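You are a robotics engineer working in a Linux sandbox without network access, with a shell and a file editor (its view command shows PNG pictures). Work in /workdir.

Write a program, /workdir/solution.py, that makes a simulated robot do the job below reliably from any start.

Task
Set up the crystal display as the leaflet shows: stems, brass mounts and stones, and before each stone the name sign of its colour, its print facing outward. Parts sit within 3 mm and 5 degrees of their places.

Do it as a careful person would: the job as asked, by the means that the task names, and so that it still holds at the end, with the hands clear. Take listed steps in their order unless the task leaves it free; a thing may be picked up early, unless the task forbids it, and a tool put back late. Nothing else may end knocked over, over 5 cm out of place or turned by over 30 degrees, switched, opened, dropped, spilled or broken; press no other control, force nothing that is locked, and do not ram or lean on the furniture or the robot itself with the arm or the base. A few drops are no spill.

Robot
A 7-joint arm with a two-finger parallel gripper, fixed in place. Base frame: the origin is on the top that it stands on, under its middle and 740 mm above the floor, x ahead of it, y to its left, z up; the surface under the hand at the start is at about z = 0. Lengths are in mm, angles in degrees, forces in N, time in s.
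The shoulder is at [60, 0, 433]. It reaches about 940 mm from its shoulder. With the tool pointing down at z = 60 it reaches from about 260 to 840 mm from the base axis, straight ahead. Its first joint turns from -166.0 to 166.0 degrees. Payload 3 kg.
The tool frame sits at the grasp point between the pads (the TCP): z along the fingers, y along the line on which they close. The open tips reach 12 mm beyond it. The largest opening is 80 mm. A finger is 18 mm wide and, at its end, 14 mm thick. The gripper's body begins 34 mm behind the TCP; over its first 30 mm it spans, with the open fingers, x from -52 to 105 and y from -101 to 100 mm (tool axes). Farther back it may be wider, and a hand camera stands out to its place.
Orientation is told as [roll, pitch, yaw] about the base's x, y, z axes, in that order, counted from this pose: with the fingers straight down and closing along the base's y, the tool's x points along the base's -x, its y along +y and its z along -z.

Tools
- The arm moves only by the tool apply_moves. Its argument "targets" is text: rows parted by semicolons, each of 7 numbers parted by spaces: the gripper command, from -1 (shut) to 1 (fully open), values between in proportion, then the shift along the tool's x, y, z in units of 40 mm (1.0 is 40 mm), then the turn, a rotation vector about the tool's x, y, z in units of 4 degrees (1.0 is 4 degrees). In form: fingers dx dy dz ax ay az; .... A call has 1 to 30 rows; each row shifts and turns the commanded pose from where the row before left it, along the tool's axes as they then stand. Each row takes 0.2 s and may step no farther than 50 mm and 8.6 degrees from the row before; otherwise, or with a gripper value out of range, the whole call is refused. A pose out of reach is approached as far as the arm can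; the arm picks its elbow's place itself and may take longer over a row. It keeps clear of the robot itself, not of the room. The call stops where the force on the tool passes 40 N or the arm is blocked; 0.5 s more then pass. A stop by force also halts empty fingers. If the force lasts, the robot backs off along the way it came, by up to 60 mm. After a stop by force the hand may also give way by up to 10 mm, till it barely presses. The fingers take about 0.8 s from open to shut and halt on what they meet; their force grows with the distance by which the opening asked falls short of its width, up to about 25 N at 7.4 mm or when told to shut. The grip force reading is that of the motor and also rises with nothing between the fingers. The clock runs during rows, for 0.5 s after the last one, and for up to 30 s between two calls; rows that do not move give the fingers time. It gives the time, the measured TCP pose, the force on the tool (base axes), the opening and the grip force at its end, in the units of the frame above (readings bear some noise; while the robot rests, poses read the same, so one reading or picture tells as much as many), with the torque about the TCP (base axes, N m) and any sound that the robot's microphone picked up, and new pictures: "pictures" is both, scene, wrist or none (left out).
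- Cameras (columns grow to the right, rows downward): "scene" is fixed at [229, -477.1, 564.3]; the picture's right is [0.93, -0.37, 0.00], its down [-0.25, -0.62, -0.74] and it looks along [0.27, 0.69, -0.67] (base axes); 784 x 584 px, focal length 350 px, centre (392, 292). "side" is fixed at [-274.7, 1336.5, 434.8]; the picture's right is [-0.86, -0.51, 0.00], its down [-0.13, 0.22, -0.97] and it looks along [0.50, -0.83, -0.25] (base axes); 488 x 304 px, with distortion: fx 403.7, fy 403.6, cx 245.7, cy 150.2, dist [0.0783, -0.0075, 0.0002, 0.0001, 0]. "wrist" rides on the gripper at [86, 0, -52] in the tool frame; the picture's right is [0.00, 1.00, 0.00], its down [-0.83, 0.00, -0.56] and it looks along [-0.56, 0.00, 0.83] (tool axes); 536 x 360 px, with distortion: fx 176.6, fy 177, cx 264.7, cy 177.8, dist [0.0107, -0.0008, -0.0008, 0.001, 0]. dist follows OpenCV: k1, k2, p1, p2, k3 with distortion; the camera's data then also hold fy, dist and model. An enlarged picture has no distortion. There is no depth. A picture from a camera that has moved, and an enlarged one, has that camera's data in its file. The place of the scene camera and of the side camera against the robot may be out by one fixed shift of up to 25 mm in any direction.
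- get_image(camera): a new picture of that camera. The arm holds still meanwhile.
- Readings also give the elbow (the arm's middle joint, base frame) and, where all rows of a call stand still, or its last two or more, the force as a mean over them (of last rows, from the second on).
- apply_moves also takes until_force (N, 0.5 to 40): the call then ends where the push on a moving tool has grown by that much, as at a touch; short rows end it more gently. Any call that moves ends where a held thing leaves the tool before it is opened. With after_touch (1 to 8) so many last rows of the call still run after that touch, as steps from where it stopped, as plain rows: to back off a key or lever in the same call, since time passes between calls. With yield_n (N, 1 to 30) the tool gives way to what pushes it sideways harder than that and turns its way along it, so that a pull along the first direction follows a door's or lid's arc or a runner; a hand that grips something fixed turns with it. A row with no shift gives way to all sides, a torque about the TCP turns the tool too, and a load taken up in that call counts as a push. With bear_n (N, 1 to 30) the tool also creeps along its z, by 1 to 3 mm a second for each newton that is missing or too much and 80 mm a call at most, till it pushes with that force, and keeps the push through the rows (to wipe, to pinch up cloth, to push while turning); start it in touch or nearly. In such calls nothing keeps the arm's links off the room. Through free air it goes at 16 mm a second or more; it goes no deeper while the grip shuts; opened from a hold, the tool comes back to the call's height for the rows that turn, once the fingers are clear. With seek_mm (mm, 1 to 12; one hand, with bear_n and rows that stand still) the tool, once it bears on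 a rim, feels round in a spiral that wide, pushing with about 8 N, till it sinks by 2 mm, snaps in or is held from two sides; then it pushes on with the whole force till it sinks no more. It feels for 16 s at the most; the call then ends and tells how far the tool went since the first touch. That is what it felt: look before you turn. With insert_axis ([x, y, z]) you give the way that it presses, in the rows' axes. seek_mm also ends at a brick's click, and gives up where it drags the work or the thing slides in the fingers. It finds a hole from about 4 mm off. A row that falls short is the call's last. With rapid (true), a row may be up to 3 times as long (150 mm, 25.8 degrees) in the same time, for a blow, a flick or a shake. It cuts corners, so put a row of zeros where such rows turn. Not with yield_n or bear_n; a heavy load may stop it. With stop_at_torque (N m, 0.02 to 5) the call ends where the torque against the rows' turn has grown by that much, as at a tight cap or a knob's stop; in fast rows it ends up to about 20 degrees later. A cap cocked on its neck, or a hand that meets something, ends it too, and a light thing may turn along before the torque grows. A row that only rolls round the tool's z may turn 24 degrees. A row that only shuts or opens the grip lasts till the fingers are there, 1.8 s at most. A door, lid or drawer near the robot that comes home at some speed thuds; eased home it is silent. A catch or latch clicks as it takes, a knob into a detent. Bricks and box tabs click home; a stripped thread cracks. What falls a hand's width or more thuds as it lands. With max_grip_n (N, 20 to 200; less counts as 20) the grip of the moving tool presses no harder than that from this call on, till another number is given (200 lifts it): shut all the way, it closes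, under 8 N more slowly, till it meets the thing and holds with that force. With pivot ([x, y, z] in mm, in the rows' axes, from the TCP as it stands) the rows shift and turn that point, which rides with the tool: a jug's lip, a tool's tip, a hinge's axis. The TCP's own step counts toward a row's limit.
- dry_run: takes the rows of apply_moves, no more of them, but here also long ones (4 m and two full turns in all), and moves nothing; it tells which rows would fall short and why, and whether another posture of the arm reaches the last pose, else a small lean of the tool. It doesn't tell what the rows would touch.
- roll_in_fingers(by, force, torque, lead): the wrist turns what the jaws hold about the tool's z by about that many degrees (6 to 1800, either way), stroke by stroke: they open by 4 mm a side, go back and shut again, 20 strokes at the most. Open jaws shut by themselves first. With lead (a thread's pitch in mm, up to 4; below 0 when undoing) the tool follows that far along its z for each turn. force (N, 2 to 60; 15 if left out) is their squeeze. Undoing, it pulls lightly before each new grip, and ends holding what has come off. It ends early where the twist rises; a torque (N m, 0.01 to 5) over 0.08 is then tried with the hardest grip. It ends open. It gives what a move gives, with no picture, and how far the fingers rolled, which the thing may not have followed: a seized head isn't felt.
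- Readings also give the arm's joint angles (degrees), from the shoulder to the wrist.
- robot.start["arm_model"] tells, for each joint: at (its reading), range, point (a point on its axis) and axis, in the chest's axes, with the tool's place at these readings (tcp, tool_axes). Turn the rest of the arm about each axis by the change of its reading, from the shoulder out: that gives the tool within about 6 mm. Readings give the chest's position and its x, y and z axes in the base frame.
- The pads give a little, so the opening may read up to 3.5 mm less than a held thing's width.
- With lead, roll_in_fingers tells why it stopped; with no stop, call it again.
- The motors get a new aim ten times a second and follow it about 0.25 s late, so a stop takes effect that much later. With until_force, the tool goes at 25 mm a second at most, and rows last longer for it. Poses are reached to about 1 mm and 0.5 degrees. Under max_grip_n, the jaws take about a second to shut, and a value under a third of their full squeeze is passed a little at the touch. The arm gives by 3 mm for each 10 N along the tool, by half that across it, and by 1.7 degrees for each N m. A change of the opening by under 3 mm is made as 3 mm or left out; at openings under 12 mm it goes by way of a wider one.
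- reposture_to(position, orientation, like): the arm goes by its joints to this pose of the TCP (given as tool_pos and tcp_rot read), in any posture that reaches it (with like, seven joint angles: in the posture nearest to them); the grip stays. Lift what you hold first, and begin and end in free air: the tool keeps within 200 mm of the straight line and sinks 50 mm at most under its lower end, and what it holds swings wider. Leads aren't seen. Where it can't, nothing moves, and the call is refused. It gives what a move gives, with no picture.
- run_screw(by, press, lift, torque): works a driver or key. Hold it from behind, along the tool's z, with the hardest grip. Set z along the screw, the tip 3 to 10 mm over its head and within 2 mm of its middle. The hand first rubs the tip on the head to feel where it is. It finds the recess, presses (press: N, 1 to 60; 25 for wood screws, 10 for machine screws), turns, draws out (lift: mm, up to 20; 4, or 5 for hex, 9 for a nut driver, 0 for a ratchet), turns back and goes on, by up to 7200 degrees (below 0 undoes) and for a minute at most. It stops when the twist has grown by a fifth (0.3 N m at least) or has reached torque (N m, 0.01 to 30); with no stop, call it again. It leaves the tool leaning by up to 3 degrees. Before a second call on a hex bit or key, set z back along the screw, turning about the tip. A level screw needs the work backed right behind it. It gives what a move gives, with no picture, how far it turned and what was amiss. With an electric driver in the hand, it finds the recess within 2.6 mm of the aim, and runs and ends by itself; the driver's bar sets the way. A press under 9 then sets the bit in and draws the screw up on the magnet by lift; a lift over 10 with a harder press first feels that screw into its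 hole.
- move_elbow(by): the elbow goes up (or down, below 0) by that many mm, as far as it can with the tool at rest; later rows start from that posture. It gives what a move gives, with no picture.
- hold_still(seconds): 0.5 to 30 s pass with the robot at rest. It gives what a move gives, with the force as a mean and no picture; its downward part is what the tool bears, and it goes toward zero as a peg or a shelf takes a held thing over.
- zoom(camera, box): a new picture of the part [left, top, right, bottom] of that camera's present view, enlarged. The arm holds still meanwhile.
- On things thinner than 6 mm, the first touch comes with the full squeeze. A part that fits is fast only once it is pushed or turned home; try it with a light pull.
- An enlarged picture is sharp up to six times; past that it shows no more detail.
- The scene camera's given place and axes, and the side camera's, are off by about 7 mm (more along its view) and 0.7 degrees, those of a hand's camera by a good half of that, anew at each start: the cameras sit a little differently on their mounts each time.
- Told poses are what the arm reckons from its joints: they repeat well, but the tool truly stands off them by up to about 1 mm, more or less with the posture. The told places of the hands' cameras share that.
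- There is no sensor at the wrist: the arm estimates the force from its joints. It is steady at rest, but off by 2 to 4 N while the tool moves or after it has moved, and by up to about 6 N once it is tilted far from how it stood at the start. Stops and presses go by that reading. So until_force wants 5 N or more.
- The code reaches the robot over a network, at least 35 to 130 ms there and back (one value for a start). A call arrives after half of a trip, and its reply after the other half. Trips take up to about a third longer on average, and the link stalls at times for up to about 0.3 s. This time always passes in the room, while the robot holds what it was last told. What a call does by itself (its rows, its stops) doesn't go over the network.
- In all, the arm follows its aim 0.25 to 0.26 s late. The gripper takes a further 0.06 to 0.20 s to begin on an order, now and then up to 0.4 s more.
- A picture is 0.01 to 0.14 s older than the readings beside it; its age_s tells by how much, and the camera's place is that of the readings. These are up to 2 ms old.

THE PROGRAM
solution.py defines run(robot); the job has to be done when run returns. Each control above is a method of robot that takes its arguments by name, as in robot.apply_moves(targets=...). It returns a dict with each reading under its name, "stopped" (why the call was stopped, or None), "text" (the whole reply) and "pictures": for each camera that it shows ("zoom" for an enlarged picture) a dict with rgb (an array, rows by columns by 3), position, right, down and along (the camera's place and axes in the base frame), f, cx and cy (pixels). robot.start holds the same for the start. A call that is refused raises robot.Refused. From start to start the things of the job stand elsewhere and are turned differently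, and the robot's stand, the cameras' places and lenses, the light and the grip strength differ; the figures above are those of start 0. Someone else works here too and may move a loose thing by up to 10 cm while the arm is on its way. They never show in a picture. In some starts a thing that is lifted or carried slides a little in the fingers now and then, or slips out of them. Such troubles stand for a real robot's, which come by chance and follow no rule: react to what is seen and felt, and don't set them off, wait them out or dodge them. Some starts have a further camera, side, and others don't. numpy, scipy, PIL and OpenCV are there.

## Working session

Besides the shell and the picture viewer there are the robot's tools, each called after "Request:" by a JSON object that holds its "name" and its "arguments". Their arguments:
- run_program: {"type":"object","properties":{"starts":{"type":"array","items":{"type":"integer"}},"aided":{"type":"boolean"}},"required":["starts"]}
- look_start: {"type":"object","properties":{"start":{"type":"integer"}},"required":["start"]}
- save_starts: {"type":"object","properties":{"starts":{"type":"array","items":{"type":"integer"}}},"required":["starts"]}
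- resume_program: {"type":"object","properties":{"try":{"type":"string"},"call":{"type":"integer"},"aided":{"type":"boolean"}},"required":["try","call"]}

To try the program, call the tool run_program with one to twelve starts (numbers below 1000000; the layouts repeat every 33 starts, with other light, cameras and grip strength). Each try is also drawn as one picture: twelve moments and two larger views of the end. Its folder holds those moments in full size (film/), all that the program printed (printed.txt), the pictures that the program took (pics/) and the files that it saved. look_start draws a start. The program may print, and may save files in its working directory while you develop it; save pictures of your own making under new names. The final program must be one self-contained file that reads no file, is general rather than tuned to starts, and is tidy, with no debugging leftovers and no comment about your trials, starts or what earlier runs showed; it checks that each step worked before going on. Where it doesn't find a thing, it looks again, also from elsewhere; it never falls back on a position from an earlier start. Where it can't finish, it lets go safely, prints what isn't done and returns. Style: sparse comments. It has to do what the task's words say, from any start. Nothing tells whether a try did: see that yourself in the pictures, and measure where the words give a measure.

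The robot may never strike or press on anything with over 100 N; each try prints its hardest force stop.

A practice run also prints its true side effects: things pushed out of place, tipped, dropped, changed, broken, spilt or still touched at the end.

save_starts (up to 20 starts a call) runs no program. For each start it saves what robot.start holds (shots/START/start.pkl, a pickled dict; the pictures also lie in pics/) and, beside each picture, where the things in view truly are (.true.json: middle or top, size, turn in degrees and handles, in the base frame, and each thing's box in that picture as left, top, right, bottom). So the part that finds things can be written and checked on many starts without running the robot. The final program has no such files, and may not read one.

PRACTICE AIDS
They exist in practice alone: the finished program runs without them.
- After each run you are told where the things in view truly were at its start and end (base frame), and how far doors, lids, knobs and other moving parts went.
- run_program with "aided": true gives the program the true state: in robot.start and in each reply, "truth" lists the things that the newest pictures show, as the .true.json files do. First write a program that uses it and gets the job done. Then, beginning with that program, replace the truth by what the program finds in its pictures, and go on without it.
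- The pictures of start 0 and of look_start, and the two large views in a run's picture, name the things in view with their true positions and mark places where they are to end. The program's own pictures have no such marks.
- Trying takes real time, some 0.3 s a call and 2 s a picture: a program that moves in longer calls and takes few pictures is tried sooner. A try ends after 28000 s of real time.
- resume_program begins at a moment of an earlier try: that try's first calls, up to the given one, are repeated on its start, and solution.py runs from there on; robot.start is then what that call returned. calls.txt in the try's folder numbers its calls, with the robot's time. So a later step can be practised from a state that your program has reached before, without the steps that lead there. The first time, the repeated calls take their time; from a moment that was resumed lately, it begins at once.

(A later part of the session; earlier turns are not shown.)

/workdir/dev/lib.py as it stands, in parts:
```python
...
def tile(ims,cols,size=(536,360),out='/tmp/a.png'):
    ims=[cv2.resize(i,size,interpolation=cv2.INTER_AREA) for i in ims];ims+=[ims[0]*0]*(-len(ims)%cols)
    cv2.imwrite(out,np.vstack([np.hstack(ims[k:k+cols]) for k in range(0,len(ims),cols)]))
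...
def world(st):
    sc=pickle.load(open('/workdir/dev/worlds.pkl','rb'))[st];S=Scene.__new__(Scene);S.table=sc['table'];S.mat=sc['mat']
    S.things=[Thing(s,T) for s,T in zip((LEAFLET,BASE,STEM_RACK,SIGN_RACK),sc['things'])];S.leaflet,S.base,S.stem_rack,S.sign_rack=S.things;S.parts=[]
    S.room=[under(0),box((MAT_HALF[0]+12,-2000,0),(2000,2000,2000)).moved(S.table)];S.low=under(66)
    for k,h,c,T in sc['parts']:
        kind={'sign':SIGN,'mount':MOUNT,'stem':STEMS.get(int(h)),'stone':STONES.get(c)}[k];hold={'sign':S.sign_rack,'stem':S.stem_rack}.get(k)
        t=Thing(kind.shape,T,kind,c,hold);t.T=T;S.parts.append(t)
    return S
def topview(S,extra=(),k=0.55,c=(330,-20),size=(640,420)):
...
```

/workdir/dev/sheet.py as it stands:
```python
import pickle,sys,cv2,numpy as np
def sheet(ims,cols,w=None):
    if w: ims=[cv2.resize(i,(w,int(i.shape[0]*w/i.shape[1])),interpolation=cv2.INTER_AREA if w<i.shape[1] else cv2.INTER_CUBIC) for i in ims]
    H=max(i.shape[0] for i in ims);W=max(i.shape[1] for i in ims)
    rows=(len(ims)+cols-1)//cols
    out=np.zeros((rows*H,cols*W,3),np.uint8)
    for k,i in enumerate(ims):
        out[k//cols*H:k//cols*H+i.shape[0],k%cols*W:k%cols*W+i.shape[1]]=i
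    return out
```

```bash
cd /workdir && cat src/50_plan.py src/55_grasp.py src/60_arm.py
```

```text
# ---------------------------------------------------------------- keeping clear

# Balls (x, y, z, radius) that cover the arm, by link, and the hand, in the tool's frame.
ARM_BALLS = {
    2: [(0, 0, -200, 62), (0, 0, -130, 60), (0, 0, -70, 60)],
    3: [(0, 0, -55, 60), (0, 0, 55, 60), (-50, 50, 0, 60)],
    4: [(0, 0, -280, 60), (0, 10, -220, 60), (0, 55, -165, 45), (0, 78, -115, 38), (0, 82, -65, 40),
        (0, 60, 0, 60), (0, 90, 0, 46)],
    5: [(0, 0, 8, 52), (44, 0, 5, 50), (88, 40, 0, 48), (88, -10, 0, 47)],
}
HAND_BALLS = np.array(
    [(x, y, -45, 11) for x in (-9, 0, 9) for y in np.linspace(-91, 91, 15)]
    + [(0, y, z, 21) for y in np.linspace(-83, 83, 9) for z in (-62, -82)]
    + [(-41, y, z, 13.5) for y in (-7, 7) for z in (-52, -68)]
    + [(88, -6, -61, 19), (88, 6, -61, 19), (58, 0, -77, 11), (40, 0, -84, 11), (0, 0, -96, 32), (0, 0, -125, 46),
       (0, 0, -155, 45), (0, -66, -122, 25), (0, 60, -118, 16), (0, 90, -105, 14)], float)
FINGER_BALLS = np.array([(x, y, z, 5) for x in (-4.5, 4.5) for y in (5, 9.5) for z in (7.5, -2)]
                        + [(0, 11, -12, 9.5), (0, 15, -24, 11.5)], float)
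ARM_LINK = np.concatenate([[k] * len(b) for k, b in ARM_BALLS.items()])
ARM_SPOT = np.concatenate([np.array(b, float) for b in ARM_BALLS.values()])
FAR = 60.0


def finger_balls(opening):
    one = FINGER_BALLS + [0, opening / 2, 0, 0]
    return np.r_[one, one * [1, -1, 1, 1]]


def hand_balls(opening):
    return np.r_[HAND_BALLS, finger_balls(opening)]


def balls_of(shape, T):
    """Balls that fill a shape."""
    balls = []
    for block in shape.blocks:
        r = min(block.half.min(), 7.0)
        steps = [np.linspace(r - h, h - r, int(np.ceil((h - r) / 4)) + 1) for h in block.half]
        pts = np.stack(np.meshgrid(*steps), -1).reshape(-1, 3)
        if block.round:
            pts = np.concatenate([ring(block.half[0] - r, z, 12 if block.half[0] > r else 1) for z in steps[2]])
        balls.append(np.c_[apply(T @ block.T, pts), np.full(len(pts), r)])
    return np.concatenate(balls)


def gaps(pts, radii, blocks):
    """Least distance of each set of balls (n, balls, 3) from the blocks, up to FAR."""
    least = np.full(len(pts), FAR)
    middle = pts.mean(1)
    size = (np.linalg.norm(pts - middle[:, None], axis=-1) + radii).max(1)
    for block in blocks:
        near = block.distance(middle) - size < least
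        if near.any():
            least[near] = np.minimum(least[near], (block.distance(pts[near]) - radii).min(1))
    return least


def carried(balls, origins, axes):
    return balls[:, :3] @ axes.transpose(0, 2, 1) + origins[:, None]


def hand_gaps(poses, balls, blocks):
    poses = np.reshape(poses, (-1, 4, 4))
    return gaps(carried(balls, poses[:, :3, 3], poses[:, :3, :3]), balls[:, 3], blocks)


def segment_gaps(pts, radii, a, b, radius):
    run = (b - a)[:, None]
    part = np.clip(((pts - a[:, None]) * run).sum(-1) / (run ** 2).sum(-1), 0, 1)
    return (np.linalg.norm(pts - a[:, None] - part[..., None] * run, axis=-1) - radii).min(1) - radius


def arm_gaps(q, blocks):
    """Clearance of the arm's links from the blocks, and of wrist and hand from the arm."""
    p, R = link_frames(q)
    pts = p[:, ARM_LINK] + np.einsum('nbij,bj->nbi', R[:, ARM_LINK], ARM_SPOT[:, :3])
    least = gaps(pts, ARM_SPOT[:, 3], blocks)
    big = HAND_BALLS[HAND_BALLS[:, 3] > 13]
    hand = carried(big, p[:, 6], R[:, 6])
    ends = np.concatenate([pts[:, -7:], hand], 1)
    radii = np.r_[ARM_SPOT[-7:, 3], big[:, 3]]
    across = 65 * R[:, 1, :, 2]
    for a, b, radius in ((p[:, 0] - 200 * Z, p[:, 0], 66), (p[:, 0] - across, p[:, 0] + across, 78),
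                         (p[:, 0], p[:, 2], 66)):
        least = np.minimum(least, segment_gaps(ends, radii, a, b, radius))
    return np.minimum(least, segment_gaps(hand, big[:, 3], p[:, 4] - 120 * R[:, 4, :, 2], p[:, 3], 55))


def posture_costs(q):
    room = joint_room(q)
    return ((np.maximum(0, 1 - room / [25, 25, 25, 12, 25, 25, 25]) ** 2).sum(1) * 3
            + (q[:, 2] / 110) ** 2 + (q[:, 4] / 110) ** 2 + (np.maximum(0, abs(q[:, 0]) - 100) / 50) ** 2)


def best_postures(poses, blocks, start=None, count=1):
    """Postures for the last of a row of nearby tool poses from which the others can be tracked.

    Each comes as (cost, joints at every pose)."""
    q = postures(poses[0])
    q = q[joint_room(q).min(1) > 2.5]
    if not len(q):
        return []
    q = q[np.argsort(posture_costs(q))[:70]]
    cost, trail = np.zeros(len(q)), np.zeros((len(q), 0, 7))
    for k, T in enumerate(poses):
        miss = 0
        if k:
            q, miss = track(q, T)
        gap = arm_gaps(q, blocks)
        keep = (miss < 0.5) & (joint_room(q).min(1) > 2.5) & (gap > 8)
        if not keep.any():
            return []
        cost = np.maximum(cost, posture_costs(q) + 2 * np.maximum(0, 1 - gap / 40) ** 2)[keep]
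        q, trail = q[keep], np.concatenate([trail, q[:, None]], 1)[keep]
    cost = cost + (abs(trail[:, -1] - trail[:, 0]).max(1) / 50) ** 2
    if start is not None:
        cost = cost + abs(q - start) @ [1, 1, 1, 1, 1, 1, 0.5] / 400
    picks = []
    for i in np.argsort(cost):
        if len(picks) < count and all(abs(q[i] - t[-1]).max() > 30 for _, t in picks):
            picks.append((cost[i], trail[i]))
    return picks


class Router:
    """Finds ways through joint space that keep arm, hand and load off the blocks."""

    def __init__(self, balls, blocks, below):
        self.balls, self.blocks = balls, blocks + below
        self.rng = np.random.default_rng(1)

    def gaps(self, q):
        p, R = link_frames(q)
        hand = gaps(carried(self.balls, p[:, 6], R[:, 6]), self.balls[:, 3], self.blocks)
        lean = R[:, 6, 2, 2]
        return np.where(lean > 0.3, -1, np.minimum(hand, arm_gaps(q, self.blocks)))

    def clear(self, a, b):
        q = np.linspace(a, b, int(abs(b - a) @ [0.9, 0.9, 0.7, 0.7, 0.3, 0.3, 0.15]) + 3)
        need = np.full(len(q), self.margin)
        for end, gap in self.ends:
            need = np.minimum(need, gap - 1.5 + 0.6 * abs(q - end).max(1))
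        return all((self.gaps(q[k::4]) >= need[k::4]).all() for k in (2, 0, 1, 3) if k < len(q))

    def lifted(self, q, height):
        T = tool_pose(q)
        for z in np.arange(T[2, 3] + 40, height + 39, 40):
            T[2, 3] = z
            inward = T[:3, 3] - SHOULDER
            T[:2, 3] += unit(inward[:2]) * np.clip(400 - np.hypot(*inward[:2]), -1, 1) * 12
            higher, miss = track(q, T)
            if miss[0] < 30:
                q = np.clip(higher[0], JOINT_MIN + 3, JOINT_MAX - 3)
        return q

    def route(self, start, goal):
        self.ends = [(q, self.gaps(q)[0]) for q in (start, goal)]
        for self.margin in (22.0, 12.0):
            for height in (0, 130, 190, 250, 320, 400):
                way = [start, self.lifted(start, height), self.lifted(goal, height), goal]
                if all(self.clear(a, b) for a, b in zip(way, way[1:])):
                    return self.shortened(way)
            way = self.explore(start, goal)
            if way:
                return self.shortened(way)
        return None

    def explore(self, start, goal):
        trees = [[(start, None)], [(goal, None)]]
        for k in range(260):
            mix = self.rng.uniform()
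            aim = mix * start + (1 - mix) * goal + self.rng.normal(0, 1, 7) * [25, 25, 25, 25, 30, 30, 20]
            aim = np.clip(aim, JOINT_MIN + 5, JOINT_MAX - 5)
            tips = []
            for tree in trees[::1 if k % 2 else -1]:
                node = min(tree, key=lambda n: abs(n[0] - aim).sum())
                reach = min(1, (400 if tips else 30) / max(abs(aim - node[0]).max(), 1e-6))
                aim = node[0] + reach * (aim - node[0])
                if not self.clear(node[0], aim):
                    break
                tree.append((aim, node))
                tips.append(tree[-1])
            if len(tips) == 2:
                halves = [[], []]
                for half, node in zip(halves, tips[::1 if k % 2 else -1]):
                    while node:
                        half.append(node[0])
                        node = node[1]
                return halves[0][::-1] + halves[1][1:]
        return None

    def shortened(self, way):
        short, i = [way[0]], 0
        while i < len(way) - 1:
            i = next(j for j in range(len(way) - 1, i, -1) if j == i + 1 or self.clear(way[i], way[j]))
            if abs(way[i] - short[-1]).max() > 1e-6:
                short.append(way[i])
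        return short


# ---------------------------------------------------------------- choosing grasps

TILTS = (0, 10, -10, 20, -20, 30, -30, 40, -40, 50, -50, 60, -60)
HOVER = 22.0


def for_hand(blocks):
    """The robot holds its hand a little off its own stand."""
    return [b.grown(8) if b is PLATE else b for b in blocks]


def shortfall(gap, enough):
    return np.maximum(0, 1 - gap / enough) ** 2


def within_reach(poses):
    wrist = poses[:, :3, 3] - 207 * poses[:, :3, 2]
    return np.linalg.norm(wrist - SHOULDER, axis=1) < 810


class Visit(NamedTuple):
    """How the tool takes or sets down a part; both ways lead from that spot out into free air."""
    cost: float
    turn: float
    at: np.ndarray
    empty: list
    loaded: list
    q_empty: np.ndarray
    q_loaded: np.ndarray


class Site:
    """A pose at which a part is taken or set down, among the things around it."""

    def __init__(self, scene, part, T, rise, margin, seat=None):
        self.kind, self.T, self.rise, self.margin, self.seat = part.kind, T, rise, margin, seat
        self.solid = scene.blocks(part) + scene.room
        self.blocks, self.low = for_hand(self.solid), [scene.low]
        self.own = [b.moved(T) for b in part.shape.blocks]

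    def leg(self, start, way, balls, load, blocks):
        """The end of a straight way out into free air, its least clearance and its length."""
        steps = np.arange(0, 230, 10.0)
        poses = np.array([shifted(start, way * s) for s in steps])
        gap, free = hand_gaps(poses, balls, blocks), hand_gaps(poses, balls, self.low)
        if load is not None:
            gap = np.minimum(gap, hand_gaps(poses, load, self.solid))
            free = np.minimum(free, hand_gaps(poses, load, self.low))
        k = np.argmax(np.minimum(np.minimum(gap, free), 22) * (steps > 10) - 0.03 * steps)
        return poses[k], gap[:k + 1].min(), steps[k] / 300 + 2 * shortfall(min(gap[k], free[k]), 20)

    def hidden(self, tool, held):
        """How much of the seat the camera can't see from a tool pose."""
        pts = self.seat + ring(12, 0, 8)
        eye = (tool @ CAMERA)[:3, 3]
        blocks = [b.moved(tool @ held) for b in self.kind.shape.blocks] + [b.grown(-1) for b in self.solid]
        return np.any([b.hides(eye, pts) for b in blocks], 0).mean()

    def ways(self, at, held, width):
        spread = hand_balls(width + 2 * self.margin)
        depth = -apply(held, self.kind.shape.points)[:, 2].min()
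        back, risen = shifted(at, -(depth + 20) * at[:3, 2]), shifted(at, self.rise * Z)
        shut, load = hand_balls(width), balls_of(self.kind.shape, held)
        gap = min(hand_gaps(np.linspace(at, back, 6), spread, self.blocks).min(),
                  hand_gaps(np.linspace(at, risen, 6), shut, self.blocks).min())
        if gap < 1:
            return None
        cost, paths = 0.0, []
        for start, balls, carry, blocks in ((back, spread, None, self.blocks + self.own),
                                            (risen, shut, load, self.blocks)):
            options = []
            for way in (Z, -at[:3, 2])[:1 + (at[2, 2] > -0.995)]:
                end, least, price = self.leg(start, way, balls, carry, blocks)
                if carry is not None and self.seat is not None:
                    price += 3 * min(self.hidden(T, held) for T in (start, end)) ** 2
                if least > 1:
                    options.append((price + 2 * shortfall(least, 6), [start, end]))
            if not options:
                return None
            price, path = min(options, key=lambda o: o[0])
            cost, paths = cost + price, paths + [path]
        return cost, paths

    def visit(self, held, width, start=None, avoid=(), limit=np.inf):
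        """The best way to hold the part here, with the part at the pose held in the tool."""
        poses = np.array([self.T @ upright(0, 0, 0, t) @ inv(held) for t in self.kind.turns])
        body = hand_gaps(poses, HAND_BALLS, self.blocks)
        fingers = hand_gaps(poses, finger_balls(width + 2 * self.margin), self.blocks)
        costs = 3 * shortfall(body, 10) + shortfall(body, 30) + 2 * shortfall(fingers, 5)
        fine = (body > 2.5) & (fingers > 1) & within_reach(poses) & (hand_gaps(poses, HAND_BALLS, self.own) > 1.5)
        ranked = []
        for i in np.nonzero(fine & (costs < limit))[0]:
            if not any(np.allclose(poses[i, :3, :3], R, atol=0.1) for R in avoid):
                found = best_postures([poses[i]], self.solid, start)
                if found:
                    ranked.append((costs[i] + found[0][0], i))
        best, tried = None, 0
        for floor, i in sorted(ranked):
            if floor > (best.cost if best else limit) or tried == 4:
                break
            ways = self.ways(poses[i], held, width)
            if not ways:
                continue
            price, (empty, loaded) = ways
            chain = [poses[i]] + empty + empty[:1] + [poses[i]] + loaded
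            for effort, trail in best_postures(chain, self.solid, start):
                tried += 1
                if not best or costs[i] + price + effort < best.cost:
                    best = Visit(costs[i] + price + effort, self.kind.turns[i], poses[i], empty, loaded,
                                 trail[2], trail[-1])
        return best


class Transfer(NamedTuple):
    cost: float
    grip: Grip
    held: np.ndarray
    take: Visit
    leave: Visit


def plan_transfer(source, target, start=None, avoid=()):
    """The best grasp that serves at both sites."""
    options = [(grip.cost + (tilt / 30) ** 2, grip, tilt) for grip in source.kind.grips for tilt in TILTS]
    best = None
    for price, grip, tilt in sorted(options, key=lambda o: o[0]):
        limit = best.cost - price - 0.7 if best else np.inf
        if limit < 0.7:
            break
        held = inv(pose(grip.height * Z, turn(Z, grip.yaw) @ turn(Y, tilt) @ DOWN))
        take = source.visit(held, grip.width, start, avoid, limit)
        leave = take and target.visit(held, grip.width, take.q_loaded, avoid, limit - take.cost + 0.7)
        if leave and (not best or price + take.cost + leave.cost < best.cost):
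            best = Transfer(price + take.cost + leave.cost, grip, held, take, leave)
    return best


def plan_view(scene, pts, distance, start, balls, wish):
    """A posture from which the camera sees some points from about that far; wish prices the line of sight."""
    middle, blocks = pts.mean(0), scene.blocks() + scene.room
    options = []
    for yaw, tilt, scale in itertools.product(every(30), (-30, -10, 10, 30), (1, 1.35, 1.8)):
        R = turn(Z, yaw) @ turn(Y, tilt) @ DOWN
        for slant in (38, 20):
            sight = R @ turn(Y, -slant) @ Z
            T = pose(middle - sight * distance * scale - R @ CAMERA[:3, 3], R)
            options.append((wish(sight) + 3 * (scale - 1) + 0.4 * (slant < 30), T))
    poses = np.array([T for _, T in options])
    fine = within_reach(poses) & (hand_gaps(poses, balls, for_hand(blocks) + [scene.low]) > 22)
    best = np.inf, None
    for cost, T in sorted((o for o, ok in zip(options, fine) if ok), key=lambda o: o[0]):
        if cost > best[0] - 0.3:
            break
        eye = (T @ CAMERA)[:3, 3]
        cost += 8 * np.any([b.grown(-1).hides(eye, pts) for b in blocks], 0).mean()
        if cost < best[0] - 0.3:
            for effort, trail in best_postures([T], blocks, start):
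                best = min(best, (cost + effort, trail[0]), key=lambda b: b[0])
    return best[1]


def along(way, within=15):
    return lambda sight: (angle(sight, way) / within) ** 2


def facing(normal):
    return lambda sight: 25 * shortfall(-sight @ normal, 0.6) + (angle(sight, -Z) / 90) ** 2


# ---------------------------------------------------------------- driving the arm

class Arm:
    """The robot's controls in terms of poses, with its latest readings."""

    def __init__(self, robot):
        self.robot = robot
        self.grip = 1.0
        self.error = np.eye(4)
        self.read(robot.start)

    def read(self, reply):
        self.reply = reply
        R = Rotation.from_euler('xyz', reply['tcp_rot'], degrees=True).as_matrix() @ DOWN
        self.T = pose(reply['tool_pos'], R)
        self.q = np.array(reply['joint angles'], float)
        self.opening = float(reply['gripper_width'])
        self.force = np.array(reply['ft_force'], float)
        self.stopped = reply['stopped']

    def rows(self, start, goal, step, rest=0):
        shift, spin = goal[:3, 3] - start[:3, 3], rotvec(start[:3, :3].T @ goal[:3, :3])
        count = int(np.clip(np.ceil(max(np.linalg.norm(shift) / step, np.linalg.norm(spin) / 6)), 1, 30 - rest))
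        rows = [np.r_[self.grip, (start[:3, :3] @ turn(spin, k / count)).T @ shift / count / 40, spin / count / 4]
                for k in range(count)]
        rows += [np.r_[self.grip, np.zeros(6)]] * rest
        return ';'.join(' '.join('%.5f' % v for v in row) for row in rows)

    def miss(self, goal):
        return np.linalg.norm(goal[:3, 3] - self.T[:3, 3])

    def slide(self, goal, step=20.0, rest=0, **options):
        """Moves the tool in a straight line; tells whether it went unhindered."""
        self.read(self.robot.apply_moves(targets=self.rows(self.T, goal, step, rest), **options))
        return not self.stopped and self.miss(goal) < 3

    def can_slide(self, goal):
        return 'fall short:' not in self.robot.dry_run(targets=self.rows(self.T, goal, 20.0))['text']

    def open_to(self, width):
        self.grip = float(np.clip(width / 40 - 1, -1, 1))
        self.slide(self.T, rest=2)

    def hop(self, q):
        T = tool_pose(q)
        angles = Rotation.from_matrix(T[:3, :3] @ DOWN.T).as_euler('xyz', degrees=True)
        try:
            self.read(self.robot.reposture_to(position=T[:3, 3].tolist(), orientation=angles.tolist(),
                                              like=q.tolist()))
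        except self.robot.Refused:
            for step in np.linspace(self.q, q, int(abs(q - self.q).max() / 8) + 2)[1:]:
                if not self.slide(tool_pose(step)):
                    return False
        return not self.stopped and self.miss(T) < 6

    def follow(self, way):
        for a, b in zip(way, way[1:]):
            for q in np.linspace(a, b, int(np.ceil((abs(b - a) / [45, 35, 45, 35, 50, 50, 120]).max())) + 1)[1:]:
                if not self.hop(q):
                    return False
        return True

    def look(self, around=None, border=1.15):
        """A wrist picture, enlarged to the given points if there are any."""
        if around is None:
            picture = self.robot.get_image(camera='wrist')['pictures']['wrist']
        else:
            lens = self.robot.start['pictures']['wrist']
            size = np.array(lens['rgb'].shape[1::-1], float)
            c = apply(inv(self.T @ CAMERA @ self.error), around)
            uv = np.clip(c[:, :2] / np.maximum(c[:, 2:], 1) * lens['f'] + [lens['cx'], lens['cy']], 0, size)
            half = size / 2 * np.clip((np.ptp(uv, axis=0) * border / size).max(), 1 / 6, 0.99)
            middle = np.clip((uv.min(0) + uv.max(0)) / 2, half, size - half)
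            frame_box = np.r_[middle - half, middle + half].round(1).tolist()
            picture = self.robot.zoom(camera='wrist', box=frame_box)['pictures']['zoom']
        return View(picture, self.T, self.opening).mount(self.error)
```

```bash
cd /workdir && cat src/70_job.py src/80_build.py dev/log.py dev/lib.py dev/t15.py dev/e7.py
```

```text
# ---------------------------------------------------------------- looking over the table

class Trouble(Exception):
    """A step did not work as planned."""


SURVEY = np.array([0, -34, 0, 142, 0, 82, 0.0])
LOOSE = [(MOUNT, None)] + [(kind, colour) for colour, kind in STONES.items()]


class Surveyor:
    """Moves the wrist camera about and keeps the scene up to date."""

    def __init__(self, robot):
        self.arm = Arm(robot)
        self.scene, self.views = None, []
        self.part = self.held = None

    def balls(self):
        balls = hand_balls(self.arm.opening)
        return np.r_[balls, balls_of(self.part.shape, self.held)] if self.part else balls

    def travel(self, q):
        for _ in range(4):
            blocks = for_hand(self.scene.blocks(self.part)) + self.scene.room
            way = Router(self.balls(), blocks, [self.scene.low]).route(self.arm.q, q)
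            if way and self.arm.follow(way):
                return
            if self.arm.stopped:
                raise Trouble('stopped on the way: %s' % self.arm.stopped)
            self.arm.slide(shifted(self.arm.T, 30 * Z), until_force=15)
        raise Trouble('found no way')

    def see(self, pts, distance=260.0, wish=along(-Z, 70), stay=0.0, wide=False):
        """A picture of some points; the arm stays if it sees them from within stay mm."""
        eye = self.arm.T @ CAMERA
        c = apply(inv(eye), pts)
        near = [b.moved(self.arm.T).grown(4) for b in hand_blocks(self.arm.opening)] + STAND
        inner = (pts + 3 * pts.mean(0)) / 4
        if not ((abs(c[:, :2]) < c[:, 2:] * [1.4, 0.95]).all() and np.linalg.norm(c, axis=1).mean() < stay
                and not any(b.hides(eye[:3, 3], pts).any() for b in near)
                and not any(b.grown(6).hides(eye[:3, 3], inner).any() for b in self.scene.blocks())):
            q = plan_view(self.scene, pts, distance, self.arm.q, self.balls(), wish)
            if q is None:
                raise Trouble('found no place to look from')
            self.travel(q)
        return self.arm.look(None if wide else pts)

    def sweep(self, near=None, known=(), reach=540.0):
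        """Wide pictures of what the known views don't show of the mat, those near a point first."""
        scene = self.scene
        pts = mat_grid(scene.table, 10, 35.0, 25).reshape(-1, 3)
        pts = pts[np.min([b.distance(pts) for b in scene.blocks()], 0) > 25]
        pts = pts[(apply(inv(scene.leaflet.T), pts)[:, 0] < 0) | (abs(apply(inv(scene.leaflet.T), pts)[:, 1]) > 230)]
        pts = pts[PLATE.distance(pts + 75 * Z) > 0]
        apart = np.linalg.norm(pts[:, None] - pts, axis=-1)

        def hidden(view):
            return ~view.sees(pts, scene.blocks()) | (np.linalg.norm(pts - view.eye, axis=1) > reach)

        todo = np.all([np.ones(len(pts), bool)] + [hidden(v) for v in known], 0)
        while todo.any():
            crowd = (apart < 110) @ todo.astype(int)
            merit = crowd if near is None else 4 * np.minimum(crowd, 15) - np.linalg.norm(pts - near, axis=1)
            k = np.where(todo, merit, -np.inf).argmax()
            if near is None and crowd[k] < 8:
                return
            patch = pts[todo & (apart[k] < 110)]
            todo &= apart[k] > 60
            try:
                view = self.see(patch, 340, wide=True)
            except Trouble:
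                continue
            todo &= hidden(view)
            yield view

    def survey(self):
        arm = self.arm
        heading = np.degrees(np.arctan2(*(arm.T[:3, 3] - SHOULDER)[1::-1]))
        arm.hop(np.r_[heading, SURVEY[1:]])
        for heading in np.linspace(-90, 90, 7)[::1 if heading < 0 else -1]:
            if arm.hop(np.r_[heading, SURVEY[1:]]):
                self.views.append(arm.look())
        self.scene = Scene(self.views)

    def calibrate(self):
        base = self.scene.base
        views = [self.see(base.points, far, along(base.T[:3, :3] @ way))
                 for far, way in ((260, (1, 0, -1.2)), (300, (0, 1, -3)), (240, (-1, 0, -2)), (300, (0, -1, -1.2)))]
        for spread in ((12, 12, 8, 3), (2, 2, 2, 1)):
            fits = [fit(BASE, base.T, [v], FREE[[0, 1, 2, 5]], spread, STAND) for v in views]
            good = [k for k, f in enumerate(fits) if f.score > 0.45]
            if len(good) < 3:
                raise Trouble('the base is not where it seemed')
            self.arm.error, base.T = calibrate([views[k] for k in good], [fits[k].T for k in good],
                                               self.arm.error, STAND)
            for view in self.views + views:
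                view.mount(self.arm.error)
        self.views += list(self.sweep(known=self.views + views, reach=800.0))
        self.scene = Scene(self.views + views)
        self.scene.base.T = base.T

    def refit(self, thing, views, spread, blocks=None):
        blocks = self.scene.blocks(thing) if blocks is None else blocks
        return fit(thing.shape, thing.T, views, level_ways(thing.shape, thing.T), spread, blocks)

    def find_again(self, thing):
        """Looks for a rack or the base that is not where it seemed."""
        scene, views = self.scene, []
        for view in self.sweep(thing.middle):
            views.append(view)
            found = find_block(thing.shape, views, scene.table, scene.mat, scene.blocks(thing, *scene.parts))
            if found.score > 0.62 and found.seen > 0.6:
                flip = thing.shape is not BASE and found.T[:3, 0] @ thing.T[:3, 0] < 0
                thing.T = found.T @ upright(0, 0, 0, 180 * flip)
                return
        raise Trouble('a rack or the base was not found')

    def see_rack(self, rack, height, wish):
        for again in (False, True):
            if again:
                self.find_again(rack)
            view = self.see(np.r_[rack.points, rack.points + (height - rack.shape.height) * Z], 300, wish())
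            found = self.refit(rack, [view], (10, 10, 4))
            if found.score > 0.5:
                rack.T = found.T
                return view
        raise Trouble('a rack was not found')

    def count_stems(self):
        rack = self.scene.stem_rack

        def wish():
            return along(rack.T[:3, 0] * np.sign(rack.T[:3, 0] @ (rack.middle - SHOULDER)) - 1.2 * Z, 25)

        view = self.see_rack(rack, 135, wish)
        merits = np.zeros((len(STEM_SEATS), len(STEM_LENGTHS)))
        for (i, seat), (length, kind) in itertools.product(enumerate(STEM_SEATS), STEMS.items()):
            found = fit(kind.shape, rack.T @ seat, [view], FREE[[0, 1, 3, 4]], (1, 1, 1, 1), rack.blocks)
            merits[i, np.equal(STEM_LENGTHS, length)] = (found.score - 0.4) * (length - 15)
        for i, k in zip(*optimize.linear_sum_assignment(-merits)):
            kind = STEMS[STEM_LENGTHS[k]]
            self.scene.parts.append(Thing(kind.shape, STEM_SEATS[i], kind, holder=rack))
        self.scene.low = under(66)

    def count_signs(self):
        rack = self.scene.sign_rack
        if rack.T[:3, 0] @ self.scene.table[:3, 0] < 0:
            rack.T = rack.T @ upright(0, 0, 0, 180)
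        signs = [Thing(SIGN.shape, seat, SIGN, holder=rack) for seat in SIGN_SEATS]
        self.scene.parts += signs
        view = self.see_rack(rack, 45, lambda: facing(-rack.T[:3, 0]))
        misses = []
        for sign in signs:
            miss = self.print_misses(sign, view)
            for _ in range(2):
                if miss is None:
                    miss = self.print_misses(sign, self.see(sign.points, 250, facing(-sign.T[:3, 0])))
                if miss is None:
                    sign.local = sign.local @ upright(0, 0, 0, 180)
            misses.append(np.full(len(HUES), 60.0) if miss is None else miss)
        for i, k in zip(*optimize.linear_sum_assignment(misses)):
            signs[i].colour = list(HUES)[k]

    def print_misses(self, sign, view):
        """How far the hue of a sign's front is from each colour, or None if no print shows."""
        y, z = np.meshgrid(np.linspace(-20, 20, 41), np.linspace(14, 28, 15))
        pts = apply(sign.T, np.c_[np.full(y.size, -2), y.ravel(), z.ravel()])
        pts = pts[view.sees(pts, self.scene.blocks(sign))]
        if len(pts) < 150 or unit(sign.middle - view.eye) @ sign.T[:3, 0] < 0.22:
            return None
        rgb = view.colours(pts)
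        hue, chroma = hue_and_chroma(rgb, self.scene.mat)
        misses = np.median(hue_misses(hue[chroma >= np.median(chroma)]), 0)
        lettering = np.percentile(abs(np.diff(np.log(rgb.sum(1) + 20))), 85)
        return misses if lettering > 0.03 or misses[:-1].min() < 20 else None

    def read_leaflet(self):
        leaflet = self.scene.leaflet
        lower = frame(0, SHEET_HEIGHT / 2, -SHEET_WIDTH / 2, SHEET_WIDTH / 2, 0)
        for far, aside in ((330, 0), (300, 0.4), (300, -0.4), (420, 0)):
            view = self.see(apply(leaflet.T @ SHEET, lower), far, along(leaflet.T[:3, :3] @ [1, aside, -0.9], 25))
            leaflet.T = self.refit(leaflet, [view], (12, 12, 2)).T
            design = read_design(view, leaflet.T)
            if design:
                return design
        raise Trouble('the leaflet could not be read')

    def missing(self):
        """The loose parts whose place is not known, as kind and colour."""
        parts = self.scene.parts
        wanted = [(kind, colour) for colour, kind in STONES.items() if not any(p.kind is kind for p in parts)]
        return wanted + [(MOUNT, None)] * (sum(p.kind is MOUNT for p in parts) < 5)

    def gather(self, views):
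        """Takes a closer look at whatever stands on the mat unaccounted for."""
        scene, spots = self.scene, []
        for blob in sorted((b for v in views for b in scene.blobs(v)), key=lambda b: b.grain):
            spot = blob.view.on_level(blob.uv, 22)[0]
            if all(np.linalg.norm(spot - s) > 35 for _, s in spots):
                score, thing = scene.explain(blob, views, LOOSE, False)
                if score > 0.12:
                    spots.append((score, thing.middle))
        for _, spot in sorted(spots, key=lambda s: (s[0] < 0.28, np.arctan2(s[1][1], s[1][0]))):
            if not self.missing():
                return
            if any(np.linalg.norm(p.middle - spot) < 25 for p in scene.parts):
                continue
            view = self.see(spot + corners(box((-45, -45, -25), (45, 45, 40))), 330, stay=600)
            for blob in scene.blobs(view):
                score, thing = scene.explain(blob, [view], LOOSE, False)
                if (score > 0.42 and any(thing.kind is kind for kind, _ in self.missing())
                        and all(np.linalg.norm(p.middle - thing.middle) > 20 for p in scene.parts)):
                    scene.parts.append(thing)

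    def take_stock(self):
        self.survey()
        self.calibrate()
        self.count_stems()
        design = self.read_leaflet()
        self.count_signs()
        self.gather(self.views)
        for view in self.sweep(self.scene.base.middle, self.views) if self.missing() else ():
            self.gather([view])
            if not self.missing():
                break
        return design


# ---------------------------------------------------------------- building

class Builder(Surveyor):
    """Carries the parts to their seats."""

    def source(self, part):
        depth = part.holder.shape.height - part.local[2, 3] if part.holder else 5
        return Site(self.scene, part, part.T, depth + 6, 7.0)

    def target(self, part, holder, seat):
        T = holder.T @ seat
        return Site(self.scene, part, T, part.kind.depth + HOVER, 4.0, apply(T, part.kind.depth * Z))

    def locate(self, part, spread):
        view = self.arm.look(np.r_[part.points + spread, part.points - spread], 1.3)
        found = self.refit(part, [view], (spread, spread, spread))
        if found.score < 0.4:
            raise Trouble('the %s is not where it was' % part)
        part.T = found.T

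    def take(self, part, plan):
        arm, visit = self.arm, plan.take
        arm.open_to(plan.grip.width + 14)
        self.travel(visit.q_empty)
        tool = inv(part.T) @ visit.at
        for T, spread in ((inv(part.T) @ visit.empty[0], 7), (tool, 2)):
            self.locate(part, spread)
            if not arm.slide(part.T @ T, until_force=12):
                raise Trouble('the hand met something')
        arm.open_to(0)
        held = inv(arm.T) @ part.T
        held[1, 3] -= apply(held, plan.grip.height * Z)[1]
        self.part, self.held, self.width = part, held, plan.grip.width
        part.holder = None
        start = arm.T
        for T in visit.loaded:
            arm.slide(shifted(start, T[:3, 3] - visit.at[:3, 3]), step=10)

    def check_hold(self, view):
        part, T = self.part, self.arm.T @ self.held
        ways = ways_in(self.arm.T, T, [0, 1, 2, 3, 4, 5])
        found = fit(part.shape, T, [view], ways, (2, 1, 2, 1, 2, 2), trust=(0.5, 0.4, 0.5, 0.4, 0.6, 1))
        part.T = found.T
        self.held = inv(self.arm.T) @ found.T

    def check_seat(self, holder, view):
        base = self.scene.base
        base.T = fit(BASE, base.T, [view], FREE[[0, 1, 2, 5]], (3, 3, 2, 1), self.scene.blocks(base)).T
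        if holder is not base:
            ways, spread = (FREE[[0, 1, 3, 4]], (0.4, 0.4, 1.5, 1.5)) if holder.kind.name == 'stem' else (FREE[:2], (3, 3))
            holder.T = fit(holder.shape, holder.T, [view], ways, spread, self.scene.blocks(holder)).T

    def put(self, holder, seat):
        arm, part = self.arm, self.part
        depth = part.kind.depth
        visit = self.target(part, holder, seat).visit(self.held, self.width, arm.q)
        self.travel(visit.q_loaded)

        def tool(height):
            return holder.T @ seat @ upright(0, 0, height, visit.turn) @ inv(self.held)

        for height in (depth + HOVER, depth + 5, depth + 1.5):
            mouth = apply(holder.T @ seat, depth * Z)
            around = np.r_[apply(arm.T @ self.held, part.shape.points), mouth + ring(35, 0, 8),
                           [mouth * [1, 1, 0] + BASE_TOP * Z]]
            view = arm.look(around)
            self.check_hold(view)
            self.check_seat(holder, view)
            arm.slide(tool(height), step=8, until_force=10)
        arm.slide(tool(-6), step=2, until_force=8)
        sunk = lambda: -(inv(holder.T @ seat) @ arm.T @ self.held)[2, 3] + depth
        print('sunk', sunk(), (inv(holder.T @ seat) @ arm.T @ self.held)[:3, 3])
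        if sunk() < 3:
            axis = (-arm.T[2, :3]).tolist()
            arm.slide(arm.T, rest=3, bear_n=10, seek_mm=3, insert_axis=axis)
            print('sought', sunk(), (inv(holder.T @ seat) @ arm.T @ self.held)[:3, 3], arm.reply['text'][:400])
        arm.slide(shifted(arm.T, -10 * Z), step=2, until_force=20)
        print('pressed', sunk())
        part.holder, part.local = holder, seat @ upright(0, 0, depth - sunk(), visit.turn)
        self.part = None
        arm.open_to(self.width + 8)
        start = arm.T
        for T in visit.empty:
            arm.slide(shifted(start, T[:3, 3] - visit.at[:3, 3]))
        view = arm.look(part.points, 1.5)
        found = fit(part.shape, part.T, [view], FREE, (2, 2, 5, 2, 2, 2), self.scene.blocks(part), (1, 1, 3, 1, 1, 2))
        print('placed', part, (inv(holder.T @ seat) @ found.T)[:3, 3])

    def move(self, part, holder, seat):
        plan = plan_transfer(self.source(part), self.target(part, holder, seat), self.arm.q)
        print('PLAN', part, plan and (round(plan.cost, 1), plan.grip, round(angle(plan.take.at[:3, 2], -Z))))
        self.take(part, plan)
        self.put(holder, seat)


import pickle,time,traceback,sys
np.set_printoptions(suppress=True,precision=2,linewidth=160)
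_look=Arm.look;SHOTS=[];FITS=[];T0=time.time()
def look(self,around=None,border=1.15):
    v=_look(self,around,border);v.n=len(SHOTS);d=v.__dict__.copy();del d['smooth'];d['rgb']=cv2.imencode('.png',v.rgb)[1] if v.n<0 else v.rgb;SHOTS.append(('',d));return v
Arm.look=look
SHAPES={id(BASE):'BASE',id(STEM_RACK):'STEM_RACK',id(SIGN_RACK):'SIGN_RACK',id(LEAFLET):'LEAFLET',id(SIGN.shape):'SIGN.shape',id(MOUNT.shape):'MOUNT.shape'}
SHAPES.update({id(k.shape):'STEMS[%d].shape'%n for n,k in STEMS.items()});SHAPES.update({id(k.shape):'STONES["%s"].shape'%n for n,k in STONES.items()})
_fit=fit
def fit(shape,T,views,ways,spread,blocks=(),trust=None):
    f=_fit(shape,T,views,ways,spread,blocks,trust);who=sys._getframe(1).f_code.co_name
    if who=='refit': who=sys._getframe(2).f_code.co_name
    if who[0]!='<' and who not in('explain','count_stems','find_block'):
        v=views[-1];name=SHAPES.get(id(shape),'?')
        FITS.append((v.n,who,name,T,f.T,np.array(ways),spread,trust,list(map(tuple,blocks)),v.T))
        A=v.tool[:3,:3].T if 'hold' in who else np.eye(3)
        print('   fit#%d %s %s score %.2f seen %.2f d'%(v.n,who,name[:14],f.score,f.seen),A@(apply(f.T,shape.middle)-apply(T,shape.middle)),A@rotvec(f.T[:3,:3]@T[:3,:3].T))
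    return f
_slide=Arm.slide
def slide(self,goal,step=20.0,rest=0,**o):
    a=self.T;r=_slide(self,goal,step,rest,**o)
    print('   slide',goal[:3,3]-a[:3,3],o or '','miss',self.T[:3,3]-goal[:3,3],'F',self.force.round(1),'w %.1f'%self.opening,self.stopped or '',self.reply.get('sound') or '')
    return r
Arm.slide=slide
_hop=Arm.hop
def hop(self,q):
    if not hasattr(self.robot,'_rp'):
        rp=self.robot._rp=self.robot.reposture_to
        def wrapped(**k):
            try: return rp(**k)
            except Exception as e: print('   REFUSED',e,self.q.round(),np.round(k['like']),np.round(k['position']),np.round(k['orientation']));raise
        self.robot.reposture_to=wrapped
    r=_hop(self,q)
    if not r or abs(self.q-q).max()>10: print('   hop',r,(self.q-q).round(),self.stopped)
    return r
Arm.hop=hop
def dump(S):
    sc=S.scene
    pickle.dump((SHOTS,S.arm.error,dict(table=sc.table,mat=sc.mat,things=[t.T for t in sc.things],parts=[(p.kind.name,p.shape.height,p.colour,p.T) for p in sc.parts]),FITS),open('shots.pkl','wb'))
    print('END real %.0f clock %.0f'%(time.time()-T0,S.arm.reply['clock']));print('\n'*3000)
_ex=Scene.explain
def explain(self,blob,views,*a):
    s,t=_ex(self,blob,views,*a)
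    if len(views)==1 and t: print('   blob#%d'%blob.view.n,blob.colour,'%.2f'%s,t,t.T[:3,3].round(1),round(yaw_of(t.T)),'tilt %d'%angle(t.T[:3,2],Z))
    return s,t
Scene.explain=explain
_pm=Surveyor.print_misses
def pm(self,sign,view):
    r=_pm(self,sign,view);print('   print#%d'%view.n,None if r is None else r.round());return r
Surveyor.print_misses=pm
import sys,glob,time,json; sys.path.insert(0,'/workdir/dev')
from sheet import *
for _f in sorted(glob.glob('/workdir/src/*.py')): exec(compile(open(_f).read(),_f,'exec'))
np.set_printoptions(suppress=True,precision=2,linewidth=160)
def load(run):
    return [View(p,p['tool'],p['width']) for p in pickle.load(open(f'/workdir/runs/{run}/shots.pkl','rb'))]
def bright(v,k=1):
    im=cv2.resize(v.rgb[...,::-1],None,fx=k,fy=k,interpolation=cv2.INTER_CUBIC)
    return (255*(im/255.)**.6).astype('u1')
def draw(im,v,shape,T,k=1,col=(0,255,0),blocks=()):
    e=Edges(shape,T,v,blocks)
    for u in e.uv: cv2.circle(im,tuple(np.round(((u+.5)*k-.5)*16).astype(int)),8*(k>1)+4,col,-1,cv2.LINE_AA,4)
def load2(run):
    d=pickle.load(open(f'/workdir/runs/{run}/shots.pkl','rb'));out=[]
    for tag,dd in d[0]:
        v=View.__new__(View);v.__dict__.update(dd);v.smooth=cv2.GaussianBlur(v.rgb.astype(np.float32),(0,0),.7);v.tag=tag;out.append(v)
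    return (out,)+tuple(d[1:])
def truth(st):
    tr={}
    for f in glob.glob(f'/workdir/shots/{st%33}/pics/*.true.json'):
        for t in json.load(open(f))['things']: tr[tuple(t['centre'])]=t
    return list(tr.values())
def tile(ims,cols,size=(536,360),out='/tmp/a.png'):
    ims=[cv2.resize(i,size,interpolation=cv2.INTER_AREA) for i in ims];ims+=[ims[0]*0]*(-len(ims)%cols)
    cv2.imwrite(out,np.vstack([np.hstack(ims[k:k+cols]) for k in range(0,len(ims),cols)]))
DESIGN=[('purple',60),('pink',90),('green',120),('blue',90),('yellow',60)]
def world(st):
    sc=pickle.load(open('/workdir/dev/worlds.pkl','rb'))[st];S=Scene.__new__(Scene);S.table=sc['table'];S.mat=sc['mat']
    S.things=[Thing(s,T) for s,T in zip((LEAFLET,BASE,STEM_RACK,SIGN_RACK),sc['things'])];S.leaflet,S.base,S.stem_rack,S.sign_rack=S.things;S.parts=[]
    S.room=[under(0),box((MAT_HALF[0]+12,-2000,0),(2000,2000,2000)).moved(S.table)];S.low=under(66)
    for k,h,c,T in sc['parts']:
        kind={'sign':SIGN,'mount':MOUNT,'stem':STEMS.get(int(h)),'stone':STONES.get(c)}[k];hold={'sign':S.sign_rack,'stem':S.stem_rack}.get(k)
        t=Thing(kind.shape,T,kind,c,hold);t.T=T;S.parts.append(t)
    return S
def topview(S,extra=(),k=0.55,c=(330,-20),size=(640,420)):
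    im=np.full((size[1],size[0],3),40,'u1');P=lambda p:np.int32(np.c_[size[0]/2-(p[:,1]-c[1])*k,size[1]/2-(p[:,0]-c[0])*k])
    cv2.polylines(im,[P(apply(S.table,frame(-378,378,-578,578,0)))],True,(90,130,170))
    for b in S.blocks():
        pts=apply(b.T,ring(b.half[0],0,16)) if b.round else corners(b)
        cv2.polylines(im,[cv2.convexHull(P(pts))],True,(200,200,200) if any(b is s for s in STAND) else (80,200,255))
    for T,balls,col in extra:
        for q,r in zip(P(apply(T,balls[:,:3])),balls[:,3]): cv2.circle(im,tuple(map(int,q)),int(r*k),col)
    return im
from lib import *
def go(st):
    S=world(st);B=Builder.__new__(Builder);B.scene=S;out=[];t0=time.time()
    def do(part,holder,seat):
        p=plan_transfer(B.source(part),B.target(part,holder,seat))
        out.append('%4.1f%s'%(p.cost,'e' if p.grip.width==50 else ' ') if p else ' --  ')
        part.holder=holder;part.local=seat;part.done=1
        return part
    find=lambda kind,c=None:next(p for p in S.parts if p.kind is kind and p.colour==c and not getattr(p,'done',0))
    for k in range(5): do(find(SIGN,DESIGN[k][0]),S.base,pose((SLOT_X,PLACES[k],BASE_TOP-SIGN.depth)))
    out.append('|');top={}
    for k in (2,1,3,0,4): top[k]=do(find(STEMS[DESIGN[k][1]]),S.base,pose((HOLE_X,PLACES[k],BASE_TOP-18.3)))
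    out.append('|')
    for k in (0,4,1,3,2): top[k]=do(find(MOUNT),top[k],pose((0,0,DESIGN[k][1]-MOUNT.depth)))
    out.append('|')
    for k in (0,4,1,3,2): do(find(STONES[DESIGN[k][0]],DESIGN[k][0]),top[k],pose((0,0,25.3-5.5)))
    print('%2d'%st,''.join(out),'%.0fs'%(time.time()-t0),S.base.T[:2,3].round(),'%.0f'%yaw_of(S.base.T),flush=True)
import multiprocessing as mp
with mp.Pool(2) as P: P.map(go,[int(a) for a in sys.argv[1:]] or range(20),1)
def run(robot):
    S=Builder(robot)
    try:
        S.survey();S.calibrate();print(S.arm.error[:3,3],rotvec(S.arm.error[:3,:3]))
        design=S.read_leaflet();print(design)
        S.count_stems();S.count_signs();S.gather(S.views)
        sc=S.scene
        for k in (2,4):
            colour,n=design[k];y=PLACES[k]
            find=lambda kind,c=None:next(p for p in sc.parts if p.kind is kind and p.colour==c and not getattr(p,'done',0))
            sign,stem,mount,stone=find(SIGN,colour),find(STEMS[n]),find(MOUNT),find(STONES[colour],colour)
            S.move(sign,sc.base,pose((SLOT_X,y,BASE_TOP-SIGN.depth)))
            S.move(stem,sc.base,pose((HOLE_X,y,BASE_TOP-stem.kind.depth)))
            S.move(mount,stem,pose((0,0,n-MOUNT.depth)));mount.done=1
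            S.move(stone,mount,pose((0,0,MOUNT.shape.height-stone.kind.depth),mount.T[:3,:3].T@sc.base.T[:3,:3]))
    except Exception: print(traceback.format_exc())
    dump(S)
```

```bash
cd /workdir && cat > dev/t19.py <<'E'
from lib import *
ims=[]
for st in [int(a) for a in sys.argv[1:]]:
    S=world(st);im=topview(S);cv2.putText(im,str(st),(5,20),0,.7,(255,255,255));ims.append(im)
tile(ims,3,(640,420))
E
cd dev && python t19.py 0 4 5 7 8 9 14 17 18; cat t18.py; cat t16.py; ls ../runs | head -40
```

```text
from lib import *
def built(st,level):
    S=world(st)
    find=lambda kind,c=None:next(p for p in S.parts if p.kind is kind and p.colour==c and p.holder is not S.base)
    for k in range(5):
        if level>0: p=find(SIGN,DESIGN[k][0]);p.holder=S.base;p.local=pose((SLOT_X,PLACES[k],22.4))
        if level>1: p=find(STEMS[DESIGN[k][1]]);p.holder=S.base;p.local=pose((HOLE_X,PLACES[k],11.7))
    return S
def name(S,b):
    for i,s in enumerate(STAND):
        if np.allclose(b.T,s.T): return 'stand%d'%i
    for t,n in zip(S.things+S.parts,['leaf','base','stemrack','signrack']+[p.kind.name for p in S.parts]):
        if any(np.allclose(b.T,c.T) for c in t.blocks): return n
    return 'room'
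if __name__=='__main__':
  for st,xy in ((5,(165,-123)),(6,(175,165)),(10,(206,194)),(12,(173,217)),(17,(180,138)),(7,(176,-87)),(8,(166,-91)),(16,(167,-152))):
    S=built(st,2);B=Builder.__new__(Builder);B.scene=S;part=min(S.parts,key=lambda p:np.linalg.norm(p.T[:2,3]-xy));site=B.source(part);g=part.kind.grips[0];rows=[]
    for tilt in range(-70,71,5):
        held=inv(pose(g.height*Z,turn(Z,g.yaw)@turn(Y,tilt)@DOWN))
        for t in part.kind.turns:
            at=part.T@upright(0,0,0,t)@inv(held);gs=[hand_gaps(at,hand_balls(g.width+14),[b])[0] for b in site.blocks]
            rows.append((min(gs),tilt,t,at,held,name(S,site.blocks[np.argmin(gs)])))
    print(st,part,xy)
    for gap,tilt,t,at,held,n in sorted(rows,key=lambda r:-r[0])[:3]:
        bp=best_postures([at],site.solid);print('   gap %.1f %s tilt %d camera dir %s post %s ways %s'%(gap,n,tilt,at[:2,0].round(1),bp[0][1][0].round() if bp else None,bool(site.ways(at,held,g.width))))
from lib import *
def go(st):
    S=world(st);B=Builder.__new__(Builder);B.scene=S;out=[]
    def sets(site):
        o=[]
        for gi,g in enumerate(site.kind.grips):
            f=[t for t in sorted(TILTS) if site.visit(inv(pose(g.height*Z,turn(Z,g.yaw)@turn(Y,t)@DOWN)),g.width)]
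            if f: o.append('%d/%d:%d..%d'%(g.yaw,g.height,f[0],f[-1]))
        return ' '.join(o)
    def do(part,holder,seat):
        a,b=B.source(part),B.target(part,holder,seat);p=plan_transfer(a,b)
        if not p: out.append('%2d %s %s -> %s SRC %s | TGT %s'%(st,part,np.int32(part.T[:2,3]),np.int32(b.T[:2,3]),sets(a),sets(b)))
        part.holder=holder;part.local=seat;part.done=1
        return part
    find=lambda kind,c=None:next(p for p in S.parts if p.kind is kind and p.colour==c and not getattr(p,'done',0))
    for k in range(5): do(find(SIGN,DESIGN[k][0]),S.base,pose((SLOT_X,PLACES[k],BASE_TOP-SIGN.depth)))
    top={}
    for k in (2,1,3,0,4): top[k]=do(find(STEMS[DESIGN[k][1]]),S.base,pose((HOLE_X,PLACES[k],BASE_TOP-18.3)))
    for k in (0,4,1,3,2): top[k]=do(find(MOUNT),top[k],pose((0,0,DESIGN[k][1]-MOUNT.depth)))
    for k in (0,4,1,3,2): do(find(STONES[DESIGN[k][0]],DESIGN[k][0]),top[k],pose((0,0,25.3-5.5)))
    return '\n'.join(out)
import multiprocessing as mp
with mp.Pool(2) as P: print('\n'.join(o for o in P.map(go,[int(a) for a in sys.argv[1:]] or range(20),1) if o))
002_start1
003_start0
004_start18
005_start18
006_start12
006_start14
006_start17
006_start7
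006_start8
006_start9
007_start17
008_start0
008_start7
009_start17
010_start14
010_start7
011_start0
011_start1
011_start2
011_start3
011_start4
011_start5
011_start6
011_start8
011_start9
012_start10
012_start11
012_start12
012_start13
012_start15
012_start16
012_start17
012_start18
012_start19
013_start1
013_start19
014_start0
015_start0
015_start1
015_start19
```

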